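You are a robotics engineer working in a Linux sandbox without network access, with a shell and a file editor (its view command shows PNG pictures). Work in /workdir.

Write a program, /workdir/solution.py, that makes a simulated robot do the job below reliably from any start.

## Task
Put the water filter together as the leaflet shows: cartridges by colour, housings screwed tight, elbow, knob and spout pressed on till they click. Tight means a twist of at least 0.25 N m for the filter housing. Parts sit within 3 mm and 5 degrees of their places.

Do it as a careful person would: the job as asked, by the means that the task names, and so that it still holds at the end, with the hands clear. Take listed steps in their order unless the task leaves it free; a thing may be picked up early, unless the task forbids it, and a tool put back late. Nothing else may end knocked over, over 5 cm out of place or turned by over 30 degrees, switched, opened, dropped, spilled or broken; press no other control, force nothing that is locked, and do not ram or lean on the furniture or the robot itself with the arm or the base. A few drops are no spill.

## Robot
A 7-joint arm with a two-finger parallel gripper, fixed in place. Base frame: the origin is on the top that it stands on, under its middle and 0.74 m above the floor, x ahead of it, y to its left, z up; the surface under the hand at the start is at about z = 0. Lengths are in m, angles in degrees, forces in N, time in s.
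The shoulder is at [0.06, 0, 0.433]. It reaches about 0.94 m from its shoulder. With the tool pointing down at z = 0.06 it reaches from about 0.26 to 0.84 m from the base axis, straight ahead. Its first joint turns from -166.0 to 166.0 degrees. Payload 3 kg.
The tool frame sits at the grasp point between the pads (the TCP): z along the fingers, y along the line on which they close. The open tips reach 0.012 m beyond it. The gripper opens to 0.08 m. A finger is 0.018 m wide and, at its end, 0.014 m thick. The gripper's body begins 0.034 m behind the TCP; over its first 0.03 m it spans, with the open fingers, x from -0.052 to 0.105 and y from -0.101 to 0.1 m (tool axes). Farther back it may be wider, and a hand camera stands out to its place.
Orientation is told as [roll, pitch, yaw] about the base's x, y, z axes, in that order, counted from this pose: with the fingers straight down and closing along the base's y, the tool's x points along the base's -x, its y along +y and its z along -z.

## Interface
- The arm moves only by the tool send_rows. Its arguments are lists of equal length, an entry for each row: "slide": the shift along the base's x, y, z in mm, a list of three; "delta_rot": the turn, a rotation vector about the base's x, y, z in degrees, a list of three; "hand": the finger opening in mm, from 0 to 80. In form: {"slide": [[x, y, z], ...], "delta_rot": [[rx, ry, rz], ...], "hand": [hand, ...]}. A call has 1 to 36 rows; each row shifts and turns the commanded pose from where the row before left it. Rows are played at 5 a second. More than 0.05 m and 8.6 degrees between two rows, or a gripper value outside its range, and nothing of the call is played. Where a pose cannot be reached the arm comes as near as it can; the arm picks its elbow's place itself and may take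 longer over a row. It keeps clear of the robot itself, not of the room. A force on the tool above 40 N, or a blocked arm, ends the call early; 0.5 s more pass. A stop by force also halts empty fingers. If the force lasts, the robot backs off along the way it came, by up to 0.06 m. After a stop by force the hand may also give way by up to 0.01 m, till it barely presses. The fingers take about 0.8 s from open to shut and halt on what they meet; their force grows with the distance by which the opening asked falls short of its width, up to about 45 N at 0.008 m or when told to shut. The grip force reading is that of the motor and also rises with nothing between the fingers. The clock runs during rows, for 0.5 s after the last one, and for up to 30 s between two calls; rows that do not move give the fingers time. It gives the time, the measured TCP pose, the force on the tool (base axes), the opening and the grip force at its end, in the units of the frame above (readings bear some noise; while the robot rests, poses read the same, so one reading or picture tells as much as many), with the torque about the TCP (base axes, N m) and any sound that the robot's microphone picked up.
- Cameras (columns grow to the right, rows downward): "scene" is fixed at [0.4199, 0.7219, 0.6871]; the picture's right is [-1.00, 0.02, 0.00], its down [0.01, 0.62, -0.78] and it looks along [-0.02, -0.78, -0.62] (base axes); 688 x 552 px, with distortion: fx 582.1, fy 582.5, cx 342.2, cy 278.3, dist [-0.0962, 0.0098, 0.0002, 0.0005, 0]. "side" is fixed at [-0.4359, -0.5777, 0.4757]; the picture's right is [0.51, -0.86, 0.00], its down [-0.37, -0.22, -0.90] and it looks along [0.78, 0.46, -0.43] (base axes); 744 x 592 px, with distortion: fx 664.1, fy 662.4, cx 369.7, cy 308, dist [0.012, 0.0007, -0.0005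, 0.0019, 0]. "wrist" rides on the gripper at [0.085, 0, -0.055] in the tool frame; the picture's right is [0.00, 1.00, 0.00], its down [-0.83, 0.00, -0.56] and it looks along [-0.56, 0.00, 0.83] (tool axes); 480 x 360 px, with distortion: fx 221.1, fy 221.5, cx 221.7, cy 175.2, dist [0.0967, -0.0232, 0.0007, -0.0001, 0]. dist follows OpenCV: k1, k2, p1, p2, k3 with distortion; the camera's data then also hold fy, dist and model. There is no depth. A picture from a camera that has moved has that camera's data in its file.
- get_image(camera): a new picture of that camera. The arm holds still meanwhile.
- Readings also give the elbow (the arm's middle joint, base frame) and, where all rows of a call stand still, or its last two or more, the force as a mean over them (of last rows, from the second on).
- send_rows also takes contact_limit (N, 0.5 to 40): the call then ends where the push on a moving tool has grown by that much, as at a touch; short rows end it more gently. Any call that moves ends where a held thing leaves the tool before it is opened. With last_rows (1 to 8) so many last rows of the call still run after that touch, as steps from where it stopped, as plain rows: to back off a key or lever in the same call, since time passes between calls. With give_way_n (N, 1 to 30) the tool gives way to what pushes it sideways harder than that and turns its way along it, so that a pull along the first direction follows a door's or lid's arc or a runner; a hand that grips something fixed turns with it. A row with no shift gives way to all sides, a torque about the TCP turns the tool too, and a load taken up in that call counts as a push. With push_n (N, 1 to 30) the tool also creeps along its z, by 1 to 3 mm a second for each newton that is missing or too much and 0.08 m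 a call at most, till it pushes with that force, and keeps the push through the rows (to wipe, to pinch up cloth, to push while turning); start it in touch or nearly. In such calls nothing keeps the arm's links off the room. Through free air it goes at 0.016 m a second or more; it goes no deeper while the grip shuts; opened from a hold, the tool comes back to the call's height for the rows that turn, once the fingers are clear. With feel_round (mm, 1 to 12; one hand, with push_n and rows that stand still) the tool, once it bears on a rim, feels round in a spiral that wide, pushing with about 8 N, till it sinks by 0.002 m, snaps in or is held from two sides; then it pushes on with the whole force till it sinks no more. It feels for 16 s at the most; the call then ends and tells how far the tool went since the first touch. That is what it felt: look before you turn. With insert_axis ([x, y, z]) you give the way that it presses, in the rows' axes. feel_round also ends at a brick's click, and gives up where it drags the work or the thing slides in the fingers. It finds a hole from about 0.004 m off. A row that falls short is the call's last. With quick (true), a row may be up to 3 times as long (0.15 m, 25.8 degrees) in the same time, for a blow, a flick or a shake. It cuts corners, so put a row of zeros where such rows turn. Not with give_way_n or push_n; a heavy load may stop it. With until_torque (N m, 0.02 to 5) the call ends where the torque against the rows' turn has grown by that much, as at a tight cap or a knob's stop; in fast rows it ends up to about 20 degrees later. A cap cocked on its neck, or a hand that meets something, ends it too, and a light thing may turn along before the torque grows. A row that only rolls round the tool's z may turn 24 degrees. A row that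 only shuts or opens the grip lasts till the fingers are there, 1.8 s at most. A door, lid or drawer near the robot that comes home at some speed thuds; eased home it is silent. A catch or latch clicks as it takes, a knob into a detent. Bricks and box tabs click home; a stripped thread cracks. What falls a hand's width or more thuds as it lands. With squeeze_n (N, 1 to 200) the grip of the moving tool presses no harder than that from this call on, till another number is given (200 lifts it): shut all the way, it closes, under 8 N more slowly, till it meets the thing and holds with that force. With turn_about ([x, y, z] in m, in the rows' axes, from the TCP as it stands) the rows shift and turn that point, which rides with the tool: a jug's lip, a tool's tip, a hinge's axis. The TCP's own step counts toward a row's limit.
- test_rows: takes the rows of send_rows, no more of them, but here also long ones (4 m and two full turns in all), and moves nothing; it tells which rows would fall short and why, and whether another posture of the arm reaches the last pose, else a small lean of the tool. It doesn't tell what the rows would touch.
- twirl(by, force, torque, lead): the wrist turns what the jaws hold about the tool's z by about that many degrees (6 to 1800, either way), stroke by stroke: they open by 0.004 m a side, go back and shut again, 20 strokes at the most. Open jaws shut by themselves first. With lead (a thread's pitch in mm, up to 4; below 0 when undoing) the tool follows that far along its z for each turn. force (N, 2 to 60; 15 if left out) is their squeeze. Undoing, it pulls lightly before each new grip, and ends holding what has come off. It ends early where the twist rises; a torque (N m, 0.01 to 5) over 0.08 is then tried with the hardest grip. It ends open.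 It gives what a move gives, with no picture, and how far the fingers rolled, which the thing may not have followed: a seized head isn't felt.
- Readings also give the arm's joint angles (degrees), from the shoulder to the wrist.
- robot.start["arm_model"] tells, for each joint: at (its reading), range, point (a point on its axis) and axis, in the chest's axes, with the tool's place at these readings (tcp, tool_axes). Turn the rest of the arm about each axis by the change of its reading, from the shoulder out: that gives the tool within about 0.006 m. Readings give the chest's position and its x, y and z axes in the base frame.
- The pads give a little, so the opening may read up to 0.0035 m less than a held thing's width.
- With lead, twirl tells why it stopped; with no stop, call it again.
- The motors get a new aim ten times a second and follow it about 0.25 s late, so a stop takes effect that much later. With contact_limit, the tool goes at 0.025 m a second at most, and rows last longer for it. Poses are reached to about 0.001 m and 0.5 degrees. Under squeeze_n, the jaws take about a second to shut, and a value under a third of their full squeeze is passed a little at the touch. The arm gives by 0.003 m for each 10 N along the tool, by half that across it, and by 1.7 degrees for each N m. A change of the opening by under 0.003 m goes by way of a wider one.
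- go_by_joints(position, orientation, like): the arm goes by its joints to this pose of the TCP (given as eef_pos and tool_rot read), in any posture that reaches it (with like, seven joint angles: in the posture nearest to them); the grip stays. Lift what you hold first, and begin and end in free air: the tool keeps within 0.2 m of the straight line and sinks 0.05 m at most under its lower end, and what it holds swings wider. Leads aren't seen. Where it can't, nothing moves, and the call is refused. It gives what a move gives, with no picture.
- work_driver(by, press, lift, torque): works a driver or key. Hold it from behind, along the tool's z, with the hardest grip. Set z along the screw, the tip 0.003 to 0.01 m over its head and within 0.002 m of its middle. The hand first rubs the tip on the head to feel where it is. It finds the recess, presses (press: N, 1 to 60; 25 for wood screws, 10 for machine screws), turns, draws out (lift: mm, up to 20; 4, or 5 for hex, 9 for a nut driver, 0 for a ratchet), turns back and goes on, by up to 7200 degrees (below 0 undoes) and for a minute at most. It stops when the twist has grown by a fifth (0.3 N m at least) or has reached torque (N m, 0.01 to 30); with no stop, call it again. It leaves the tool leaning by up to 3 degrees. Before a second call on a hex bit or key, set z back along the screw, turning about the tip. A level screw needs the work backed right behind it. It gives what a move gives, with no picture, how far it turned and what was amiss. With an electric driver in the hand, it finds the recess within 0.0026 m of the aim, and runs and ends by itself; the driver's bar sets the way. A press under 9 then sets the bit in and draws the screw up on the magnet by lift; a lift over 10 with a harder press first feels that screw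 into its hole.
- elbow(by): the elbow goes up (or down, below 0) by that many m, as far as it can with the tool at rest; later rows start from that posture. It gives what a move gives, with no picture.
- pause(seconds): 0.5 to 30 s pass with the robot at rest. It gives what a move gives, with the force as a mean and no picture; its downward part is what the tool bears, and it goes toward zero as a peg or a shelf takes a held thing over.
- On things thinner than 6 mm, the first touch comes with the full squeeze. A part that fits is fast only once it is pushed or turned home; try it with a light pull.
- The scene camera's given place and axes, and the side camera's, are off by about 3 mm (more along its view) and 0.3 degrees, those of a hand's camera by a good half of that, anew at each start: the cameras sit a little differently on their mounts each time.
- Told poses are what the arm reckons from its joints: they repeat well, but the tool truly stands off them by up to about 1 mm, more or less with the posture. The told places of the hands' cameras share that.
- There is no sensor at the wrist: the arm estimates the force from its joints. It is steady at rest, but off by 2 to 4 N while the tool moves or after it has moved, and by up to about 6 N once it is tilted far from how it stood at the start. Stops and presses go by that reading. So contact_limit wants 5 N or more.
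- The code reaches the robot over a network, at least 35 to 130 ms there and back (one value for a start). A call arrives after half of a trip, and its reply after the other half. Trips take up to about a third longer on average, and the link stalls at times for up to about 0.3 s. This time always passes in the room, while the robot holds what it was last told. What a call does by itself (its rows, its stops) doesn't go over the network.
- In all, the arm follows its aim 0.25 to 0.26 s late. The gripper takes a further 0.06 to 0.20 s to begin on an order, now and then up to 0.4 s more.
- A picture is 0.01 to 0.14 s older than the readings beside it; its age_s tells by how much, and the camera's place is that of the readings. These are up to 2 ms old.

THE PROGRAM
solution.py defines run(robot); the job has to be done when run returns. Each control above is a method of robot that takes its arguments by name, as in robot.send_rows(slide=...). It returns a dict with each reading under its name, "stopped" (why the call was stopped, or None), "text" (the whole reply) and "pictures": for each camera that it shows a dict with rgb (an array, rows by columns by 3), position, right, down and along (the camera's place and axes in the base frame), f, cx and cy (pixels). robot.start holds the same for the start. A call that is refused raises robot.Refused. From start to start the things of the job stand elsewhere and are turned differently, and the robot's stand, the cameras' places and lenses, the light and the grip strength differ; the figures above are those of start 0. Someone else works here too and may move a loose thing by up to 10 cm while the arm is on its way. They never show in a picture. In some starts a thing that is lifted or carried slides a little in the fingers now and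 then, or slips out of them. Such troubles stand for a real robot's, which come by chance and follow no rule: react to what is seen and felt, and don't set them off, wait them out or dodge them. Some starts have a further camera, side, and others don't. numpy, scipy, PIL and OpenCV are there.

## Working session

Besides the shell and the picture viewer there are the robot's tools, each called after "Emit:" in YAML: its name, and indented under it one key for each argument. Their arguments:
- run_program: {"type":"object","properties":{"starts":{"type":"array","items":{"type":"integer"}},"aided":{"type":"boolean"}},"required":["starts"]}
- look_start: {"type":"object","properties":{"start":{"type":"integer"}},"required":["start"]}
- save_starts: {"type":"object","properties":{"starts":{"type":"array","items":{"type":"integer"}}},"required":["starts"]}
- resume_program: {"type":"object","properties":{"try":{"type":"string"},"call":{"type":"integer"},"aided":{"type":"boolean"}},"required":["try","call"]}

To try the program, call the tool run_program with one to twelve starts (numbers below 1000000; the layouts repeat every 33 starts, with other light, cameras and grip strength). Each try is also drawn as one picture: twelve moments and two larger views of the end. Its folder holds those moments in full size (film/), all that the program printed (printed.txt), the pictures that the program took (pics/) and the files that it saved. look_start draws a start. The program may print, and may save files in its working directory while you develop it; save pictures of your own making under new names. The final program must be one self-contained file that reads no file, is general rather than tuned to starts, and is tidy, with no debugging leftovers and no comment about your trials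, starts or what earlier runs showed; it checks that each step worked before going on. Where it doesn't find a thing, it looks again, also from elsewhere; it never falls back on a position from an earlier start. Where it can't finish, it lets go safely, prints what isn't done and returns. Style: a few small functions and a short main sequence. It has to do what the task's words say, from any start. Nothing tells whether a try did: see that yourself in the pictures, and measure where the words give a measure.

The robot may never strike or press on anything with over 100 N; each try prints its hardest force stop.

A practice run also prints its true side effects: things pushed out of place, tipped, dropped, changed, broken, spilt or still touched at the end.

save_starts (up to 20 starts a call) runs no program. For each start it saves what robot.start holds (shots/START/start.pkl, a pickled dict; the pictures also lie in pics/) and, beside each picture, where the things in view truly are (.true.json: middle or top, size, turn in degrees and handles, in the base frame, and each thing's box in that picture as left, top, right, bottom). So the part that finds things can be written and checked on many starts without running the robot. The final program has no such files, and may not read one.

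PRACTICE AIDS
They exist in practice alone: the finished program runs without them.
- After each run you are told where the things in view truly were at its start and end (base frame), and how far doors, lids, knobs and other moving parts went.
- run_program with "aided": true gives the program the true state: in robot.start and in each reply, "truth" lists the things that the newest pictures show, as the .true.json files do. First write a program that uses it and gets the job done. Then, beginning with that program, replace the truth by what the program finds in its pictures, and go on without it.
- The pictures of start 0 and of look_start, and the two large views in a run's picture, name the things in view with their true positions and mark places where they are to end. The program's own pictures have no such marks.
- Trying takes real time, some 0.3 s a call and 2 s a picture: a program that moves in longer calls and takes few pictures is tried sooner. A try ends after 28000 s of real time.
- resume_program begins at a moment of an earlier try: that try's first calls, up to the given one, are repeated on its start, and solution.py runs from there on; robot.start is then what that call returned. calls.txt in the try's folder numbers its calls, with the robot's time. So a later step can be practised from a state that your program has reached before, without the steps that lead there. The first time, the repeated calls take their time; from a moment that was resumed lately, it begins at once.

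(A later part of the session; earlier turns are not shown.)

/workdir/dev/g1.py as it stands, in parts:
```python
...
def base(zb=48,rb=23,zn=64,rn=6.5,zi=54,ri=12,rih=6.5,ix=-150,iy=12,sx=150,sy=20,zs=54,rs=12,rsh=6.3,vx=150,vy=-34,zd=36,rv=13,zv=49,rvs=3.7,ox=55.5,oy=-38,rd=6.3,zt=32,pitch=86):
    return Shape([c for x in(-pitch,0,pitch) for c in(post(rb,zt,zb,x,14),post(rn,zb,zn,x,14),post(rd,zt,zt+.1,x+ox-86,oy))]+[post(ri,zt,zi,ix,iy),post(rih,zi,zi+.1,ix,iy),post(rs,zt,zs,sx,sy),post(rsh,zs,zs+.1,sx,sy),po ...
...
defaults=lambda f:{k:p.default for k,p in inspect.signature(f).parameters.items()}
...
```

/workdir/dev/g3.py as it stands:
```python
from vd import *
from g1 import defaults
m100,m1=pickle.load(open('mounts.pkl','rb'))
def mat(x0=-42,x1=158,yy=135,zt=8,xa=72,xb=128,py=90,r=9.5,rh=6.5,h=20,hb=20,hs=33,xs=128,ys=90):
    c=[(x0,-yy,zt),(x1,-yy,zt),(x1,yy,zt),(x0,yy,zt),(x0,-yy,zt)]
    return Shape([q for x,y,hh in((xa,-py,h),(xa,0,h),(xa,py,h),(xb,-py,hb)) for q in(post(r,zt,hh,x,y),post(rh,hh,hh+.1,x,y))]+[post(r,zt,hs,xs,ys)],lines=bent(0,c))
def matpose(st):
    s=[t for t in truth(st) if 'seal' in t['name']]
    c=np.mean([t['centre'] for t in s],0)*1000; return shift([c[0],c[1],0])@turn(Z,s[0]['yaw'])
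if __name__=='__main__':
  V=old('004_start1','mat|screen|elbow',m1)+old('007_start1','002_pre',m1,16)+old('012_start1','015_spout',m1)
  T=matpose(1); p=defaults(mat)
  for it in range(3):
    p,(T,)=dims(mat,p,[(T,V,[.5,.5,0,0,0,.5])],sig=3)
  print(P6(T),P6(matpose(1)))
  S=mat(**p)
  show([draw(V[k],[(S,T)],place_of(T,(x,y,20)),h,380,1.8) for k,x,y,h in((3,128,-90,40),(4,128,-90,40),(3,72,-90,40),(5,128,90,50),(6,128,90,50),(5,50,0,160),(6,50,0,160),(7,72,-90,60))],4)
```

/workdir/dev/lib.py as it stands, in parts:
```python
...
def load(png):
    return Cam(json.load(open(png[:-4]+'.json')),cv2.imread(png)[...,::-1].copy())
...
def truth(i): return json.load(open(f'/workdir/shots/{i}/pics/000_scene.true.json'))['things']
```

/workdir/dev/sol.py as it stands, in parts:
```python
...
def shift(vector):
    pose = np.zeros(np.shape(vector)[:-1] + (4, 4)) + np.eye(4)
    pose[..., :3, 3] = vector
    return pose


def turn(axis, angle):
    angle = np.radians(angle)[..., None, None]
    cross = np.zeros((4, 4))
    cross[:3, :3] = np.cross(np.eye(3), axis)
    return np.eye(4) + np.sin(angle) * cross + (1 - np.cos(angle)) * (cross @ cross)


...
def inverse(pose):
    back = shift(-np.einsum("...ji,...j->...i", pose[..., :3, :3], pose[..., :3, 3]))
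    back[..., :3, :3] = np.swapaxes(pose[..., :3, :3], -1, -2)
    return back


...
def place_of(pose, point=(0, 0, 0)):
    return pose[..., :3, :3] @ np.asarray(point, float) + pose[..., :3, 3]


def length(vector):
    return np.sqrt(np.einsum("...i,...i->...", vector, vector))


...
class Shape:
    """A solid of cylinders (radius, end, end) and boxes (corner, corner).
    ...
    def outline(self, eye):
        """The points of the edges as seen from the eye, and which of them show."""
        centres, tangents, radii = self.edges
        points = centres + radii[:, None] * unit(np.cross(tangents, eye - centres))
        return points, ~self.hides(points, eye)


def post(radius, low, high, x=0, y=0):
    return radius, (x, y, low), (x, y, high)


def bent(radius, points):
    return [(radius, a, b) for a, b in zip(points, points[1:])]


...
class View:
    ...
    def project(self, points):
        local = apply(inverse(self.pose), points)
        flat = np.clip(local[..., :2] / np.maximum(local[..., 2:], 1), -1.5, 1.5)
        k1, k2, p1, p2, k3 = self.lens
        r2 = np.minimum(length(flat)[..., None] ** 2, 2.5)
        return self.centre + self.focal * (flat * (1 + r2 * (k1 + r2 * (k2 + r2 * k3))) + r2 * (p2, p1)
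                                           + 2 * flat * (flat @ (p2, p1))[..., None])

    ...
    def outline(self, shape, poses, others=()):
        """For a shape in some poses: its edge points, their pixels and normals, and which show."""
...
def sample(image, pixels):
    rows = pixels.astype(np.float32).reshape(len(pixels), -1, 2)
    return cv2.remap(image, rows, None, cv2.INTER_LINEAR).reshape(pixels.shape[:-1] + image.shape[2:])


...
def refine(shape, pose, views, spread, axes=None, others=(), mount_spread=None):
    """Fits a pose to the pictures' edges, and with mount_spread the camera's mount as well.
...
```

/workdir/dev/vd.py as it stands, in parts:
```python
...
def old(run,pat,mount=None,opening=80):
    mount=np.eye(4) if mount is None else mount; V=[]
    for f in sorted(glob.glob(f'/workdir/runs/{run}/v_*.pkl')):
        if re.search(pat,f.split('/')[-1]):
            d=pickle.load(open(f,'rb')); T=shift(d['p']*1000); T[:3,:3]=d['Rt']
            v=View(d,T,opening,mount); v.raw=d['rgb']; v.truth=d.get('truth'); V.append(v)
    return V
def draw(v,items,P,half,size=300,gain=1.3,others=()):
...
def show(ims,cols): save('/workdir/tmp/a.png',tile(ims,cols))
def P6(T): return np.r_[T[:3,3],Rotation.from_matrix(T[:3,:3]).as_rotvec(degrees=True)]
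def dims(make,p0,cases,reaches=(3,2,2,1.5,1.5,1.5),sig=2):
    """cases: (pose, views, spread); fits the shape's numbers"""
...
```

View /workdir/tmp/a.png

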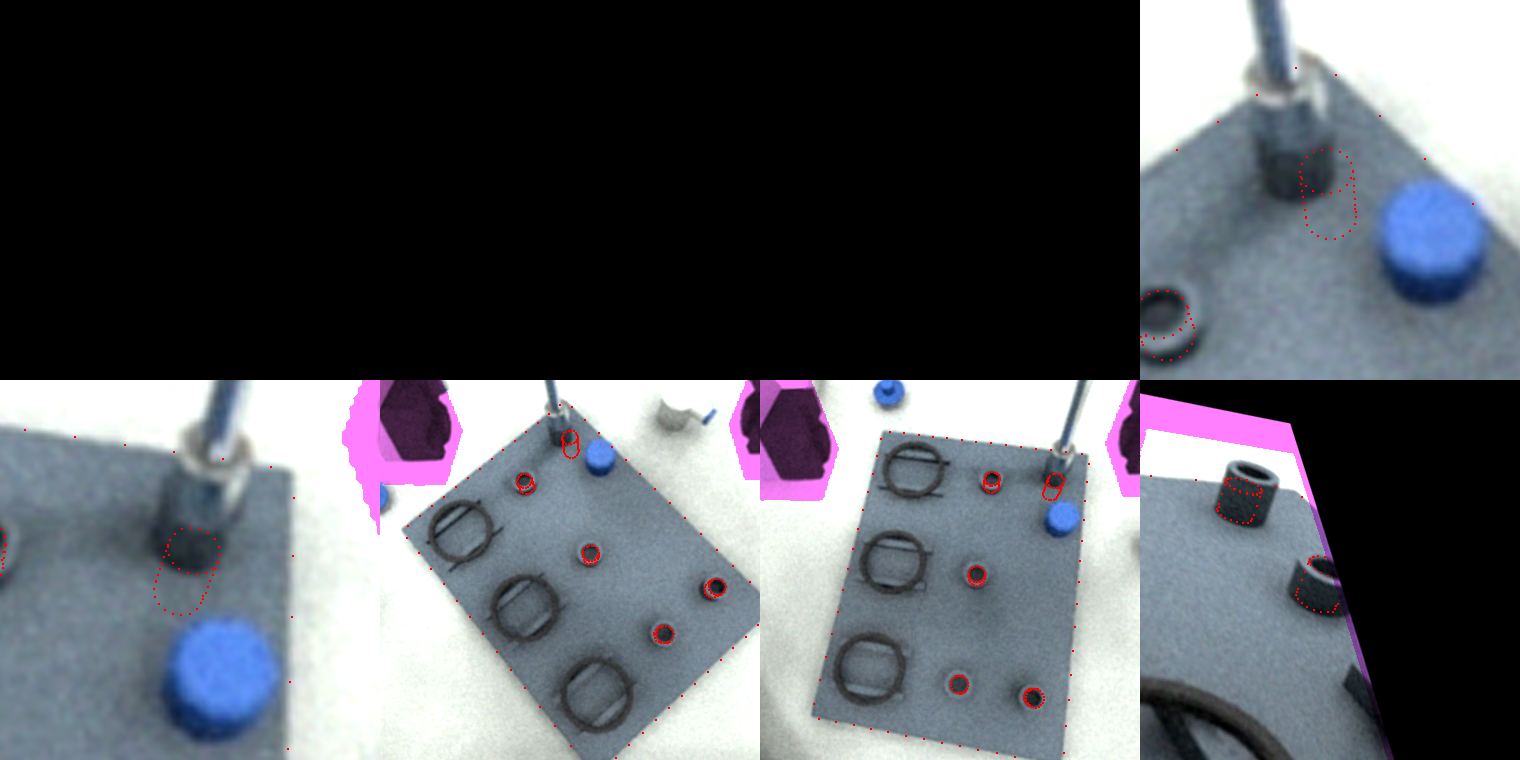

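View /workdir/tmp/b.png

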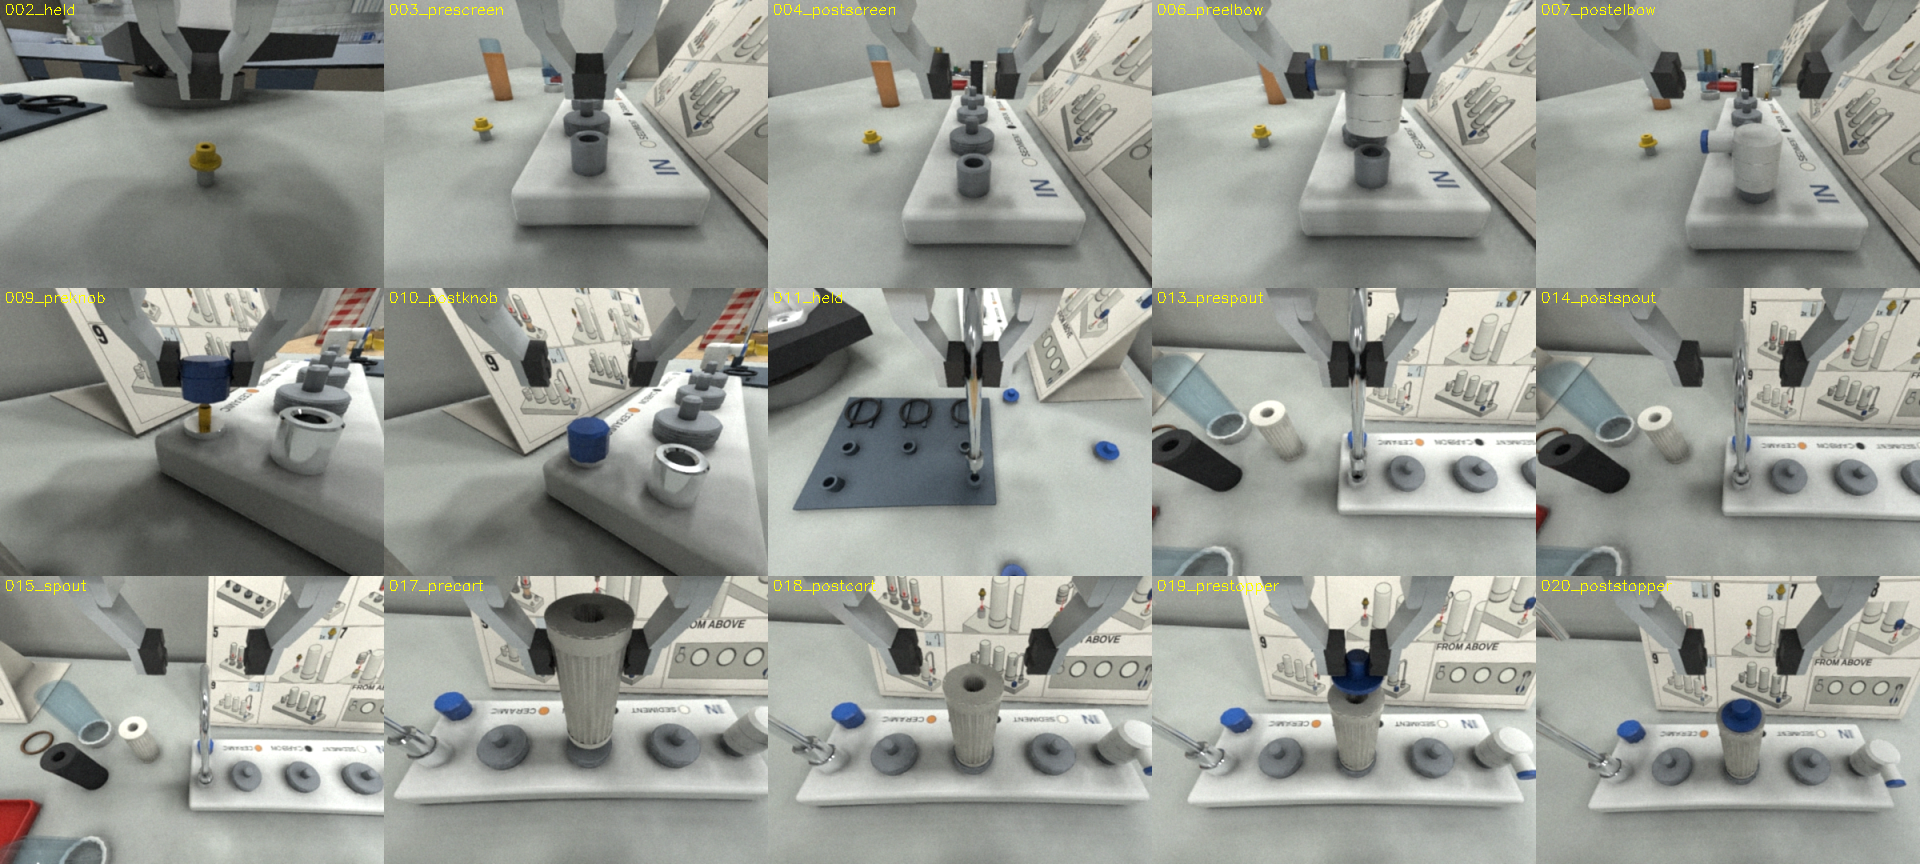

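```bash
cd /workdir/dev && cat > g4.py <<'E'
from vd import *
from g1 import defaults
from g3 import matpose
m100,m1=pickle.load(open('mounts.pkl','rb'))
def mat(xa=72.5,xb=128.5,py=89.7,r=10,rh=6.7,h=20.8,hb=28,hs=33,xs=128,ys=105):
    x0,x1,yy,zt=-41.3,158.3,134.6,8
    c=[(x0,-yy,zt),(x1,-yy,zt),(x1,yy,zt),(x0,yy,zt),(x0,-yy,zt)]
    return Shape([q for x,y,hh in((xa,-py,h),(xa,0,h),(xa,py,h),(xb,-py,hb)) for q in(post(r,zt,hh,x,y),post(rh,hh,hh+.1,x,y))]+[post(r,zt,hs,xs,ys)],lines=bent(0,c))
V=old('004_start1','mat',m1)+old('007_start1','002_pre',m1,16)+old('012_start1','011_held',m1,10)
T=shift([96.62,-289.88,0])@turn(Z,-138.57); p=defaults(mat)
for it in range(2): p,(T,)=dims(mat,p,[(T,V,[.3,.3,0,0,0,.3])],reaches=(1.5,1.5,1.2,1.2),sig=1)
S=mat(**p)
ims=[draw(V[k],[(S,T)],place_of(T,(x,y,20)),h,300,2) for k,x,y,h in((0,128,105,40),(1,128,105,40),(3,128,105,40),(2,100,-90,60),(3,100,-90,60))]
def tp(st,name,k=0):
    t=[t for t in truth(st) if name in t['name']][k]; return shift([t['centre'][0]*1000,t['centre'][1]*1000,t['foot_top_z'][0]*1000])@turn(Z,t['yaw'])
def elbow(r=16,h=36,zn=27,rn=7,l=29,rt=7.5,lt=34): return Shape([post(r,0,h),(rn,(r,0,zn),(l,0,zn)),(rt,(l,0,zn),(lt,0,zn))])
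def screen(rm=5.8,a=16,rf=11,b=18,rs=6.3,h=28,rh=3): return Shape([post(rm,0,a),post(rf,a,b),post(rs,b,h),post(rh,h,h+.1)])
def stopper(rm=6.5,a=10,rf=16,b=13,rs=7,h=24): return Shape([post(rm,0,a),post(rf,a,b),post(rs,b,h)])
def knob(r=13.5,h=20): return Shape([post(r,0,h)])
def cart(r=20,h=96,rh=7): return Shape([post(r,0,h),post(rh,h,h+.1)])
B=shift([399.1,-191.2,0])@turn(Z,46.24)
xy=[1,1,0,0,0,0]
cases=[(elbow,[(tp(1,'elbow')@turn(Z,90)@shift([-9,0,0]),old('004_start1','elbow',m1),[1,1,0,0,0,2]),(B@shift([-150,12,45])@turn(Z,90),old('012_start1','postelbow',m1),[.3,.3,.3,0,0,2])]),
 (screen,[(tp(1,'screen'),old('004_start1','screen',m1),xy),(tp(1,'screen'),old('012_start1','002_held',m1,0),xy),(tp(1,'screen'),old('013_start100','screen',m100,30),xy)]),
 (stopper,[(tp(1,'stopper',k),old('004_start1','stopper',m1),xy) for k in range(3)]+[(B@shift([0,14,134]),old('012_start1','poststopper',m1,30),[1,1,1,0,0,0])]),
 (knob,[(B@shift([150,-34,35.5]),old('012_start1','postknob|precart|postcart',m1,45),xy)]),
 (cart,[(B@shift([0,14,48]),old('012_start1','postcart',m1,60),xy)])]
for f,cs in cases:
    p,P=dims(f,defaults(f),cs,sig=1); print([np.round(P6(a)-P6(c[0]),1) for a,c in zip(P,cs)]); S=f(**p)
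    for pose,c in list(zip(P,cs))[:4]:
        v=c[1][-1 if f!=knob else 0]
        if v.outline(S,pose)[3].any(): ims.append(draw(v,[(S,pose)],place_of(pose,S.middle),S.bound,300))
show(ims,5)
E
python3 g4.py
```

```text
{'xa': 72.4, 'xb': 128.5, 'py': 89.8, 'r': 10.2, 'rh': 6.6, 'h': 20.5, 'hb': 27.0, 'hs': 32.9, 'xs': 128.1, 'ys': 105.1} res 0.3 1169
{'xa': 72.4, 'xb': 128.4, 'py': 89.9, 'r': 10.2, 'rh': 6.6, 'h': 20.4, 'hb': 26.6, 'hs': 32.8, 'xs': 128.1, 'ys': 105.2} res 0.3 1161
{'r': 16.1, 'h': 34.6, 'zn': 28.8, 'rn': 7.2, 'l': 29.6, 'rt': 7.4, 'lt': 33.7} res 0.33 425
[array([-0.4,  0.4,  0. ,  0. ,  0. ,  0.1]), array([0.4, 0. , 0.4, 0. , 0. , 0.7])]
{'rm': 6.0, 'a': 17.4, 'rf': 10.7, 'b': 19.0, 'rs': 6.4, 'h': 28.5, 'rh': 2.8} res 0.3 371
[array([-1.2, -0. ,  0. ,  0. ,  0. ,  0. ]), array([-0.1,  0.3,  0. ,  0. ,  0. ,  0. ]), array([-0.9, -1.3,  0. ,  0. ,  0. ,  0. ])]
{'rm': 6.6, 'a': 11.2, 'rf': 15.9, 'b': 13.4, 'rs': 7.0, 'h': 23.8} res 0.29 267
[array([-0.6, -0.3,  0. ,  0. ,  0. ,  0. ]), array([-1.2, -1.4,  0. ,  0. ,  0. ,  0. ]), array([0., 0., 0., 0., 0., 0.]), array([-0.6, -0.7,  0.2,  0. ,  0. ,  0. ])]
{'r': 13.4, 'h': 19.7} res 0.49 153
[array([-0.3, -0.4,  0. ,  0. ,  0. ,  0. ])]
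{'r': 20.0, 'h': 95.5, 'rh': 6.7} res 0.31 65
[array([ 0.2, -0.5,  0. ,  0. ,  0. ,  0. ])]
```

View /workdir/tmp/a.png

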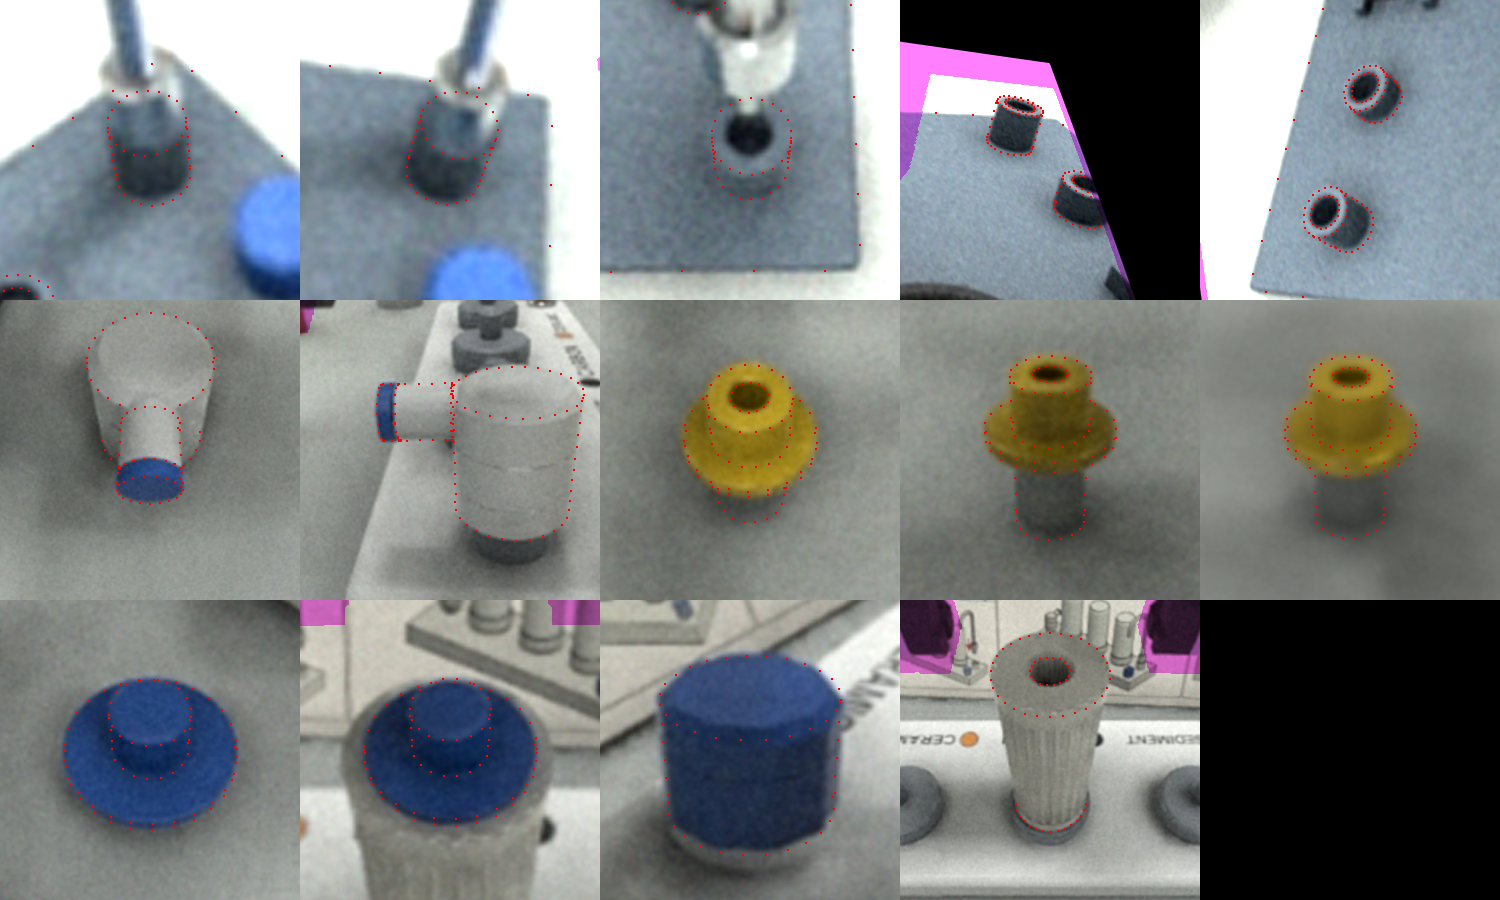

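```bash
cd /workdir/dev && cat > g5.py <<'E'
from vd import *
from g1 import defaults
m100,m1=pickle.load(open('mounts.pkl','rb'))
def spout(rp=5,a=18,rc=9.5,b=46,rt=4.8,s=131,R=38.5,drop=12):
    arch=[(R-R*np.cos(t),0,s+R*np.sin(t)) for t in np.radians(np.arange(0,181,15))]
    return Shape([post(rp,0,a),post(rc,a,b)],tubes=bent(rt,[(0,0,b),*arch,(2*R,0,s-drop)]))
def housing(r=29,a=12,rb=26,h=120,ri=23.5,rt=22,ht=129): return Shape([post(r,0,.1),post(r,a,a+.1),post(ri,0,.1),post(rt,ht,ht+.1)],glass=[post(rb,a,h)])
B=shift([399.1,-191.2,0])@turn(Z,46.24); M=shift([96.62,-289.88,0])@turn(Z,-138.57)
def side(run,cam):
    V=[]
    d=json.load(open(f'/workdir/shots/1/pics/000_{cam}.json'))
VS=old('012_start1','014_postspout|015_spout',m1,30)+old('012_start1','precart|postcart|prestopper|poststopper',m1,40)
P0=B@shift([150,20,36])@turn(Z,-90)
VM=old('004_start1','mat|elbow|stopper',m1)
P1=M@shift([128.1,105.2,13])@turn(Z,180)
p,P=dims(spout,defaults(spout),[(P0,VS,[.5,.5,.5,1,1,2]),(P1,VM,[.5,.5,.5,2,2,3])],sig=2); S=spout(**p)
print(P6(inverse(P0)@P[0]),P6(inverse(P1)@P[1]))
ims=[draw(VS[k],[(S,P[0])],place_of(P[0],(x,0,z)),h,300) for k,x,z,h in((0,0,60,110),(1,0,60,110),(2,0,30,50),(5,0,30,50))]+[draw(VM[-1],[(S,P[1])],place_of(P[1],(0,0,80)),110,300)]
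V=old('014_start0','001|002|003'); M0=shift([202.7,-259.7,0])@turn(Z,-137.0); P2=refine(S,M0@shift([128.1,105.2,13])@turn(Z,180),V,[2,2,1,2,2,3])
print(P6(inverse(M0)@P2))
ims+=[draw(v,[(S,P2)],place_of(P2,(30,0,100)),110,300) for v in V]
def tp(st,name,k=0):
    t=[t for t in truth(st) if name in t['name']][k]; return shift([t['centre'][0]*1000,t['centre'][1]*1000,t['foot_top_z'][0]*1000])@turn(Z,t['yaw'])
H=housing()
for v in old('008_start1','005_pre',m1,80): 
    for k in range(3):
        if v.outline(H,tp(1,'filter housing',k))[3].any(): ims.append(draw(v,[(H,tp(1,'filter housing',k))],place_of(tp(1,'filter housing',k),(0,0,60)),90,300))
for v in old('008_start1','006_above|007_put',m1,52)+old('009_start1','tight',m1,80): ims.append(cv2.resize(v.raw[::-1,::-1][:,60:420],(300,300)))
V=old('014_start0','004|005|006')
ims+=[draw(v,[(H,tp(0,'filter housing',0))],place_of(tp(0,'filter housing',0),(0,0,60)),70,300) for v in V]
show(ims,6)
E
python3 g5.py
```

```text
{'rp': 6.3, 'a': 19.7, 'rc': 9.2, 'b': 43.5, 'rt': 4.8, 's': 133.1, 'R': 37.6, 'drop': 12.0} res 0.45 850
[ 0.05 -0.51 -0.06 -0.13  0.13  0.66] [-0.16  1.91  0.75  0.82  1.45 -1.32]
[125.78 104.41  14.75  -2.22  -0.56 178.77]
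```

View /workdir/tmp/a.png

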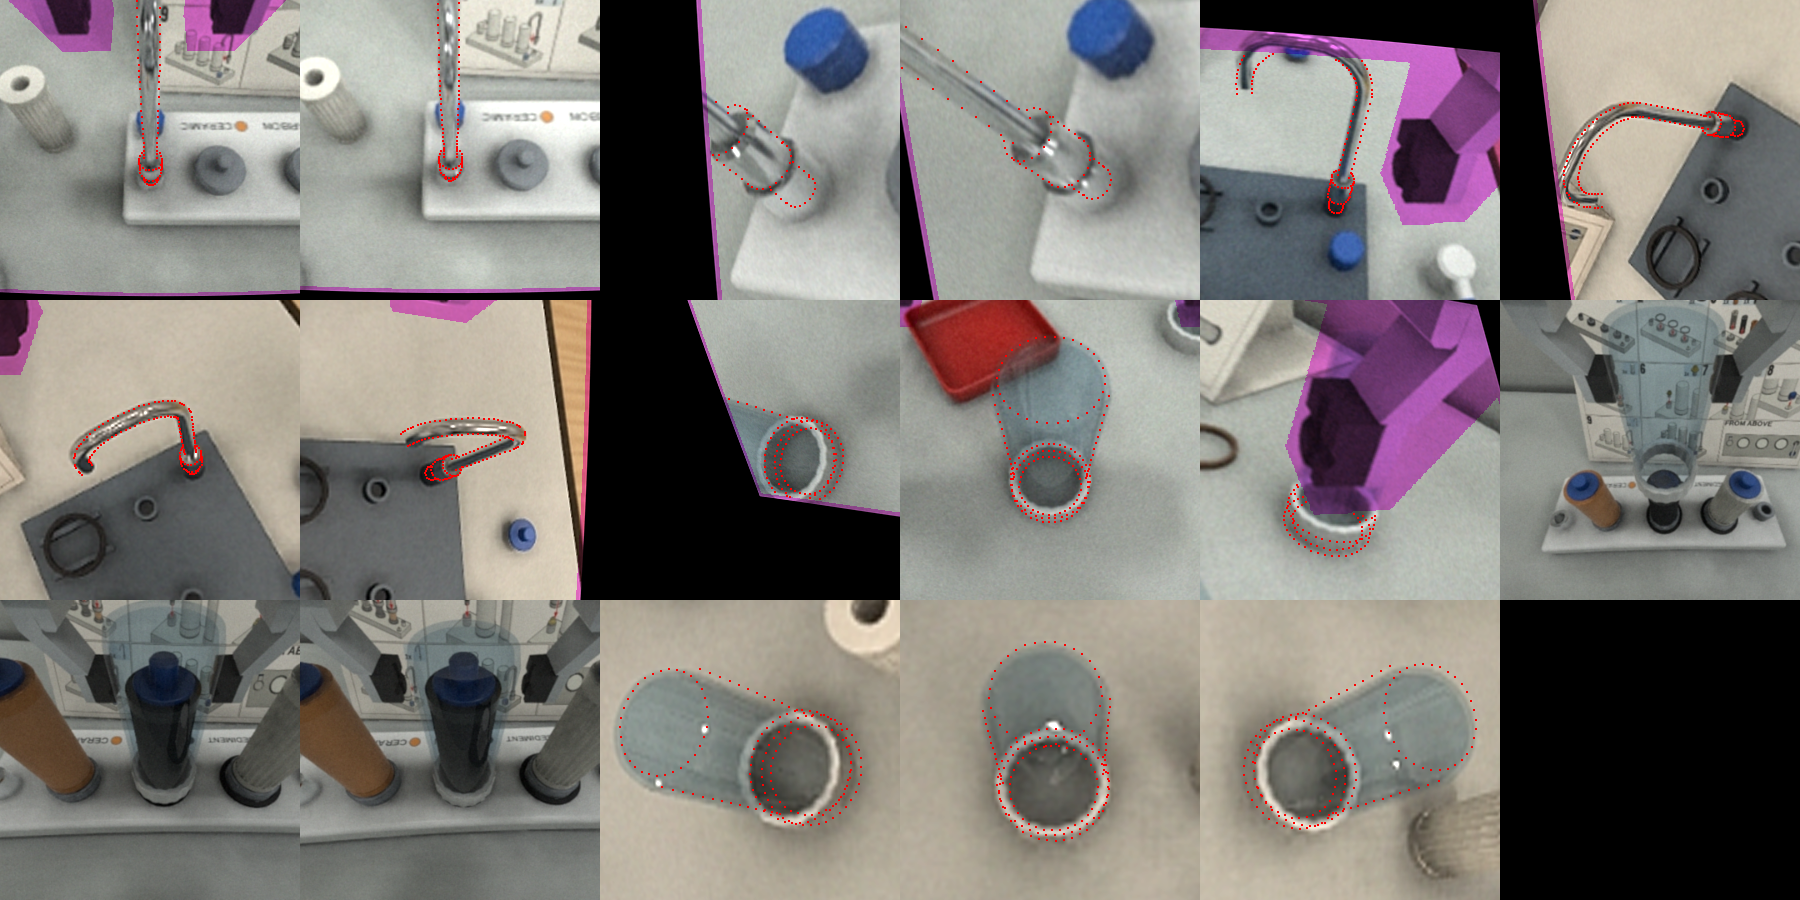

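```bash
cd /workdir/dev && cat > g6.py <<'E'
from vd import *
from g1 import defaults,base
m100,m1=pickle.load(open('mounts.pkl','rb'))
def tp(st,name,k=0):
    t=[t for t in truth(st) if name in t['name']][k]; return shift([t['centre'][0]*1000,t['centre'][1]*1000,t['foot_top_z'][0]*1000])@turn(Z,t['yaw'])
def spout(a=19,rc=9.3,b=43.5,rt=4.7,s=131,R=39,drop=10,out=0):
    arch=[(R-R*np.cos(t),0,s+R*np.sin(t)) for t in np.radians(np.arange(0,181,15))]
    return Shape([post(rc,a,b)],tubes=bent(rt,[(0,0,b),*arch,(2*R+out,0,s-drop)]))
def housing(r=28.5,a=22,rb=26,h=124,ri=23.5,rt=24,ht=127): return Shape([post(r,a-.1,a),post(ri,a-.1,a),post(rt,ht,ht+.1)],glass=[post(rb,a,h),post(r,0,a)])
from g3 import matpose
HC=[];SC=[]
for st in(0,2,9,10,14,16,20,26,29,32):
    V=old(f'014_start{st}','survey'); T=refine(base(),tp(st,'base'),V,[.4,.4,0,0,0,.4],mount_spread=[2,2,2,.2,.2,.2]); print(st,P6(V[0].mount))
    HC+=[(tp(st,'filter housing',k),V,[.3,.3,0,0,0,0]) for k in range(len([t for t in truth(st) if 'filter housing' in t['name']]))]
    P=matpose(st)@shift([128.1,105.2,13.5])@turn(Z,180)@turn(Y,2.5)
    SC.append((refine(spout(),P,V,[1,1,.5,2,2,3],P),V,[.3,.3,.2,1,1,1]))
p,P=dims(housing,defaults(housing),HC,sig=1); H=housing(**p)
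ims=[]
for v in HC[0][1][3:6]: ims.append(draw(v,[(H,P[0])],place_of(P[0],(0,0,60)),70,300))
v=old('008_start1','005_pre',m1,80)[0]; ims.append(draw(v,[(H,tp(1,'filter housing',1))],place_of(tp(1,'filter housing',1),(0,0,60)),70,300))
B=shift([399.1,-191.2,0])@turn(Z,46.24)
v=old('009_start1','tight',m1,80)[0]; ims.append(draw(v,[(H,B@shift([0,14,36.5]))],place_of(B,(0,14,100)),70,300))
p,P=dims(spout,defaults(spout),SC,sig=1); S=spout(**p)
for st,q in zip((0,2,9,10,14,16,20,26,29,32),P): print(st,P6(inverse(matpose(st)@shift([128.1,105.2,13.5])@turn(Z,180))@q))
for c,q in list(zip(SC,P))[:3]:
    for v in sorted(c[1],key=lambda v:-v.outline(S,q)[3].sum())[:2]: ims.append(draw(v,[(S,q)],place_of(q,(30,0,100)),90,300))
show(ims,6)
E
python3 g6.py
```

```text
0 [-0.03  1.74  1.33 -0.16  0.03 -0.22]
2 [ 0.2  -0.6  -0.93  0.03 -0.06 -0.  ]
9 [ 1.15  0.62 -1.81  0.01  0.05 -0.2 ]
10 [ 0.03  1.41 -0.22 -0.01 -0.06 -0.08]
14 [ 1.49  0.87  0.51 -0.14 -0.21 -0.08]
16 [-0.13  0.68 -1.05 -0.18  0.1   0.12]
20 [ 0.48  0.35  0.58 -0.08 -0.07  0.04]
26 [-2.03 -0.61  0.03 -0.05  0.07 -0.05]
29 [-0.05  2.94  1.33 -0.04 -0.16  0.19]
32 [ 0.3  -0.61  1.15 -0.13 -0.14  0.14]
{'r': 23.3, 'a': 19.8, 'rb': 25.5, 'h': 124.0, 'ri': 23.3, 'rt': 24.7, 'ht': 126.8} res 0.22 9155
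{'a': 20.3, 'rc': 9.2, 'b': 41.3, 'rt': 4.7, 's': 133.0, 'R': 39.3, 'drop': 10.0, 'out': -0.6} res 0.41 4434
0 [ 0.64 -1.42 -0.08  0.35  2.03  0.54]
2 [ 1.23  0.04 -0.42 -0.06  1.57 -1.02]
9 [-1.08  0.97  1.01  0.13  2.31 -0.85]
10 [ 0.93 -2.14  0.47 -0.29  1.72 -0.95]
14 [-0.18  0.46  0.13 -0.26  1.9  -1.39]
16 [-1.5   0.41 -0.09 -0.44  1.93 -2.25]
20 [-0.39  2.88  0.75  0.49  1.99 -1.3 ]
26 [-0.76 -1.65  0.92 -0.72  2.81 -1.05]
29 [ 0.5   1.21 -0.59  0.23  1.14 -0.57]
32 [ 0.37  1.61  0.63  0.25  2.24 -0.03]
```

View /workdir/tmp/a.png

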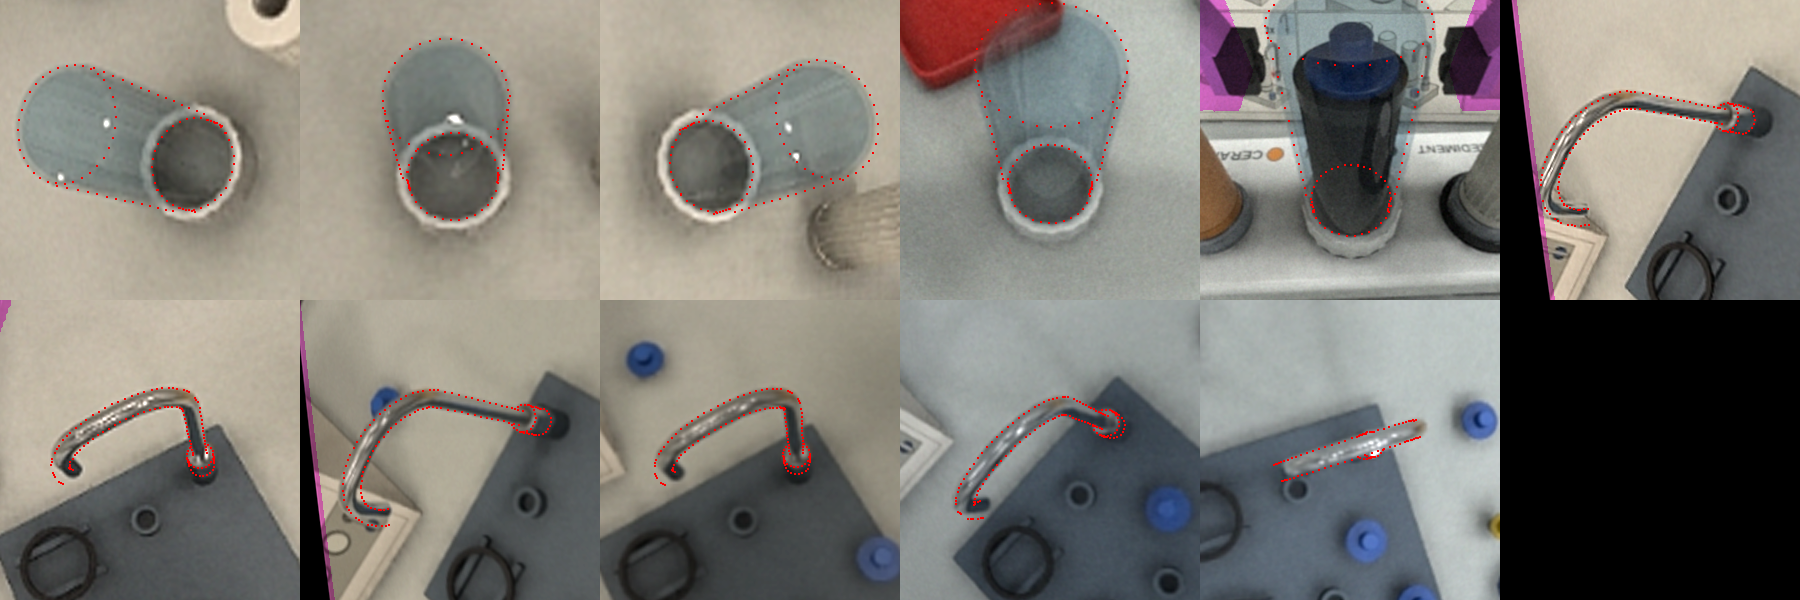

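```bash
cd /workdir/dev && cat > g7.py <<'E'
from vd import *
from g3 import matpose
for i in range(33):
    s=pickle.load(open(f'../shots/{i}/start.pkl','rb')); M=matpose(i); w=place_of(inverse(M),(60,0,0))
    print(i,s['chest position'],np.round(np.array(s['eef_pos'])*1000),'shoulder in mat',np.round(w[:2]),end=' | ' if i%2==0 else '\n')
print(s.keys())
ims=[]
for st,k in((0,1),(9,1),(14,2),(16,2),(32,1),(29,1)):
    V=old(f'014_start{st}','survey'); e=np.array([t for t in truth(st) if 'elbow' in t['name']][0]['centre'])*1000
    v=max(V,key=lambda v:sample(v.open,v.project([e]))[0]-length(v.project([e])[0]-(240,150))/1000)
    t=v.tone; br=t.sum(2); m=np.median(t[br>np.median(br)],0); t=t-m
    blue=t[...,2]-t[...,0]; yel=t[...,:2].mean(2)-t[...,2]
    ims+=[v.raw,np.clip(np.dstack([yel*200,yel*200,blue*250]),0,255).astype(np.uint8)]
show(ims,4)
E
python3 g7.py; grep -h -i "" ../runs/009_start1/log.txt | cut -c1-260 | tail -22; grep -h "" ../runs/013_start133/log.txt | cut -c1-160 | head -20
```

```text
0 [-0.0001, 0.0001, 0.4331] [ 461. -152.  353.] shoulder in mat [ -73. -287.] | 1 [0.0001, -0.0001, 0.4332] [   6. -428.  340.] shoulder in mat [-166. -240.]
2 [0.0001, 0.0001, 0.433] [479.  40. 322.] shoulder in mat [ -95. -273.] | 3 [-0.0, 0.0001, 0.433] [500.  44. 310.] shoulder in mat [  -2. -205.]
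4 [0.0, 0.0, 0.4331] [296. 422. 374.] shoulder in mat [ 141. -203.] | 5 [0.0, 0.0001, 0.433] [396. 388. 372.] shoulder in mat [  98. -205.]
6 [-0.0001, -0.0, 0.4331] [432. 125. 299.] shoulder in mat [ 178. -224.] | 7 [0.0001, 0.0001, 0.433] [479. -77. 371.] shoulder in mat [ -52. -255.]
8 [-0.0, 0.0001, 0.4329] [387. 292. 358.] shoulder in mat [-102. -255.] | 9 [-0.0001, 0.0, 0.4331] [ 480. -240.  298.] shoulder in mat [ -96. -199.]
10 [0.0, 0.0, 0.4331] [485.  -1. 279.] shoulder in mat [-154. -179.] | 11 [-0.0001, -0.0002, 0.4332] [485.  -2. 291.] shoulder in mat [ -52. -205.]
12 [0.0, 0.0001, 0.4329] [435. 214. 353.] shoulder in mat [ -95. -296.] | 13 [0.0, 0.0001, 0.4331] [506. 239. 318.] shoulder in mat [  53. -268.]
14 [0.0002, 0.0, 0.4328] [ 457. -164.  298.] shoulder in mat [  59. -237.] | 15 [-0.0, -0.0002, 0.433] [ 390. -314.  312.] shoulder in mat [ -36. -251.]
16 [-0.0002, 0.0001, 0.4329] [294. 413. 299.] shoulder in mat [ -70. -252.] | 17 [-0.0002, -0.0001, 0.4331] [471.   7. 384.] shoulder in mat [ -52. -255.]
18 [0.0, 0.0, 0.4329] [ 467. -181.  358.] shoulder in mat [   5. -273.] | 19 [0.0001, 0.0, 0.4331] [455. -65. 293.] shoulder in mat [-108. -264.]
20 [-0.0, 0.0001, 0.4329] [ 366. -338.  298.] shoulder in mat [-157. -176.] | 21 [-0.0, -0.0001, 0.433] [446.  50. 340.] shoulder in mat [-102. -205.]
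22 [0.0, -0.0, 0.433] [465. 182. 320.] shoulder in mat [-152. -255.] | 23 [-0.0001, 0.0001, 0.433] [ 180. -368.  362.] shoulder in mat [ -93. -221.]
24 [-0.0, -0.0, 0.4331] [468. 126. 275.] shoulder in mat [  48. -255.] | 25 [-0.0001, 0.0002, 0.4328] [290. 359. 317.] shoulder in mat [ 148. -255.]
26 [0.0, -0.0001, 0.4328] [163. 458. 308.] shoulder in mat [ 148. -255.] | 27 [-0.0001, 0.0002, 0.4331] [ 290. -463.  377.] shoulder in mat [-144. -223.]
28 [0.0002, -0.0, 0.433] [345. 287. 307.] shoulder in mat [ 148. -255.] | 29 [-0.0002, 0.0, 0.433] [119. 360. 352.] shoulder in mat [ 143. -205.]
30 [-0.0, 0.0001, 0.433] [ 267. -422.  277.] shoulder in mat [-144. -273.] | 31 [0.0002, 0.0001, 0.4331] [290. 300. 283.] shoulder in mat [  48. -255.]
32 [-0.0, -0.0, 0.4331] [ 382. -300.  331.] shoulder in mat [ -98. -199.] | dict_keys(['stopped', 'text', 'clock', 'eef_pos', 'tool_rot', 'contact_force', 'ft_torque', 'gripper_width', 'finger_force', 'joint angles', 'elbow', 'chest position', 'chest axes', 'pictures', 'arm_model'])
 206.2 p 389.1 -181.7 148.9 r -0.2 0.0 -44.3 F 1.2 -1.0 -1.2 Tz 0.04 w 51.4 27.0 taken
rows 207.7 p 389.1 -181.7 148.9 r -0.2 0.0 -44.3 F 1.6 -0.2 -1.3 Tz 0.0 w 60.4 0.2
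line 208.4 p 388.6 -181.4 156.6 r -0.2 0.0 -44.3 F 1.5 0.7 -2.4 Tz -0.02 w 60.4 0.0
twirl 237.0 p 389.0 -181.8 153.4 r -0.7 -0.1 -44.6 F 0.8 -0.7 0.1 Tz -0.03 w 65.3 0.0 fingers rolled: 360.0 strokes: 4
['stops so far: 1, the hardest at 40 N', 'fingers rolled: 360.0', 'strokes: 4'] ['stopped', 'text', 'clock', 'eef_pos', 'tool_rot', 'contact_force', 'mean force', 'ft_torque', 'gripper_width', 'finger_force', 'joint angles', 'elbow', 'chest position', 'chest a
{'name': 'filter housing', 'centre': [0.389, -0.182, 0.106], 'size': [0.058, 0.058, 0.129], 'yaw': -166.0, 'tilt': 0, 'foot_top_z': [0.042, 0.171]} [{'name': 'filter base', 'centre': [0.399, -0.191, 0.032], 'size': [0.35, 0.116, 0.064], 'yaw': 46.0, 'tilt': 0,
twirl 266.1 p 389.1 -181.7 151.2 r -0.6 0.1 -45.3 F 0.0 -0.4 -1.1 Tz -0.17 w 65.1 0.0 fingers rolled: 360.0 strokes: 4
['stops so far: 1, the hardest at 40 N', 'fingers rolled: 360.0', 'strokes: 4'] ['stopped', 'text', 'clock', 'eef_pos', 'tool_rot', 'contact_force', 'mean force', 'ft_torque', 'gripper_width', 'finger_force', 'joint angles', 'elbow', 'chest position', 'chest a
{'name': 'filter housing', 'centre': [0.389, -0.182, 0.103], 'size': [0.058, 0.058, 0.129], 'yaw': -168.0, 'tilt': 0, 'foot_top_z': [0.039, 0.168]} [{'name': 'filter base', 'centre': [0.399, -0.191, 0.032], 'size': [0.35, 0.116, 0.064], 'yaw': 46.0, 'tilt': 0,
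twirl 295.5 p 389.8 -182.2 149.0 r 0.0 0.0 -45.1 F 0.3 0.1 -0.5 Tz 0.1 w 65.0 0.0 fingers rolled: 360.0 strokes: 4
['stops so far: 1, the hardest at 40 N', 'fingers rolled: 360.0', 'strokes: 4'] ['stopped', 'text', 'clock', 'eef_pos', 'tool_rot', 'contact_force', 'mean force', 'ft_torque', 'gripper_width', 'finger_force', 'joint angles', 'elbow', 'chest position', 'chest a
{'name': 'filter housing', 'centre': [0.389, -0.182, 0.101], 'size': [0.058, 0.058, 0.129], 'yaw': -169.0, 'tilt': 0, 'foot_top_z': [0.036, 0.165]} [{'name': 'filter base', 'centre': [0.399, -0.191, 0.032], 'size': [0.35, 0.116, 0.064], 'yaw': 46.0, 'tilt': 0,
twirl 307.1 p 389.5 -182.0 149.0 r -0.1 0.1 -46.2 F 1.2 -0.4 -1.4 Tz -0.22 w 65.0 0.0 fingers rolled: 1.0 strokes: 2 stopped: the twist at the wrist rose to the torque asked for
['fingers rolled: 1.0', 'strokes: 2', 'stopped: the twist at the wrist rose to the torque asked for'] ['stopped', 'text', 'clock', 'eef_pos', 'tool_rot', 'contact_force', 'mean force', 'ft_torque', 'gripper_width', 'finger_force', 'joint angles', 'elbow', 'che
{'name': 'filter housing', 'centre': [0.389, -0.182, 0.101], 'size': [0.058, 0.058, 0.129], 'yaw': -171.0, 'tilt': 0, 'foot_top_z': [0.036, 0.165]} [{'name': 'filter base', 'centre': [0.399, -0.191, 0.032], 'size': [0.35, 0.116, 0.064], 'yaw': 46.0, 'tilt': 0,
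 0.0 p 237.5 -306.0 375.1 r 0.0 0.0 0.0 F 0.0 0.0 0.0 Tz 0.0 w 79.9 0.1
variant 4
up 0.8 p 237.6 -305.9 375.1 r 0.0 0.0 0.0 F -0.3 0.1 0.1 Tz 0.01 w 79.9 0.1
jump 3.1 p 527.3 112.9 280.2 r -0.3 0.0 9.9 F -0.1 -0.3 -0.1 Tz 0.03 w 79.9 0.1
    want [-13.   3.  26. 141.  -2.  37.   5.] got [-14.   3.  27. 141.  -3.  37.   6.]
line 4.9 p 527.3 111.6 109.5 r 0.0 0.0 9.9 F 0.4 0.5 0.4 Tz 0.22 w 79.9 0.1
fix 5.6 p 527.9 111.4 109.8 r 0.5 -0.1 10.4 F -0.1 0.9 0.7 Tz 0.12 w 79.9 0.1
grip 7.3 p 527.9 111.5 109.9 r 0.5 -0.1 10.4 F -0.4 1.0 0.4 Tz 0.05 w 51.8 33.1
up 8.8 p 527.2 111.7 280.1 r 0.5 -0.1 10.4 F 0.1 1.0 -1.1 Tz -0.1 w 51.8 32.6
jump 11.4 p 390.4 -181.7 279.5 r -0.2 0.0 45.7 F 0.5 1.1 0.5 Tz 0.13 w 51.8 33.3
    want [-30. -13.   1. 160.   0.  34. -75.] got [-29. -14.   1. 160.   0.  34. -75.]
line 12.8 p 391.8 -181.2 175.6 r 0.0 0.1 46.1 F 0.1 0.7 0.2 Tz -0.05 w 51.8 32.8
fix 13.5 p 390.7 -182.1 174.9 r 0.0 0.1 46.1 F 0.3 0.4 -0.3 Tz -0.2 w 51.8 33.1
INS housing 18.7 p 389.6 -181.4 153.4 r -0.2 0.0 46.1 F -2.6 0.4 -1.8 Tz -0.01 w 51.8 33.0 stopped in row 23: F changed by as much as was asked; the commanded p
grip 20.2 p 390.9 -181.7 153.9 r 0.1 -0.3 46.1 F 0.5 0.8 0.6 Tz -0.08 w 61.7 0.0
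line 20.9 p 388.7 -181.5 153.7 r 0.1 0.4 46.1 F 0.1 1.1 1.4 Tz -0.14 w 61.7 0.0
fix 21.7 p 388.6 -181.6 153.7 r -0.2 0.0 46.1 F 0.4 1.0 0.1 Tz -0.06 w 61.7 0.0
twirl 94.4 p 389.2 -181.3 147.0 r 0.3 -0.2 -85.9 F 0.7 0.2 -0.2 Tz 0.05 w 66.3 0.1 fingers rolled: 1072.0 strokes: 8 stopped: the twist at the wrist rose to the
twirl 0.5 106.3 p 389.2 -180.9 146.9 r -0.1 -0.4 -90.0 F 0.1 0.4 1.0 Tz -0.07 w 65.7 0.0 fingers rolled: 1.0 strokes: 2 stopped: the twist at the wrist rose to 
[(-71.0, [0.037, 0.166])]
```

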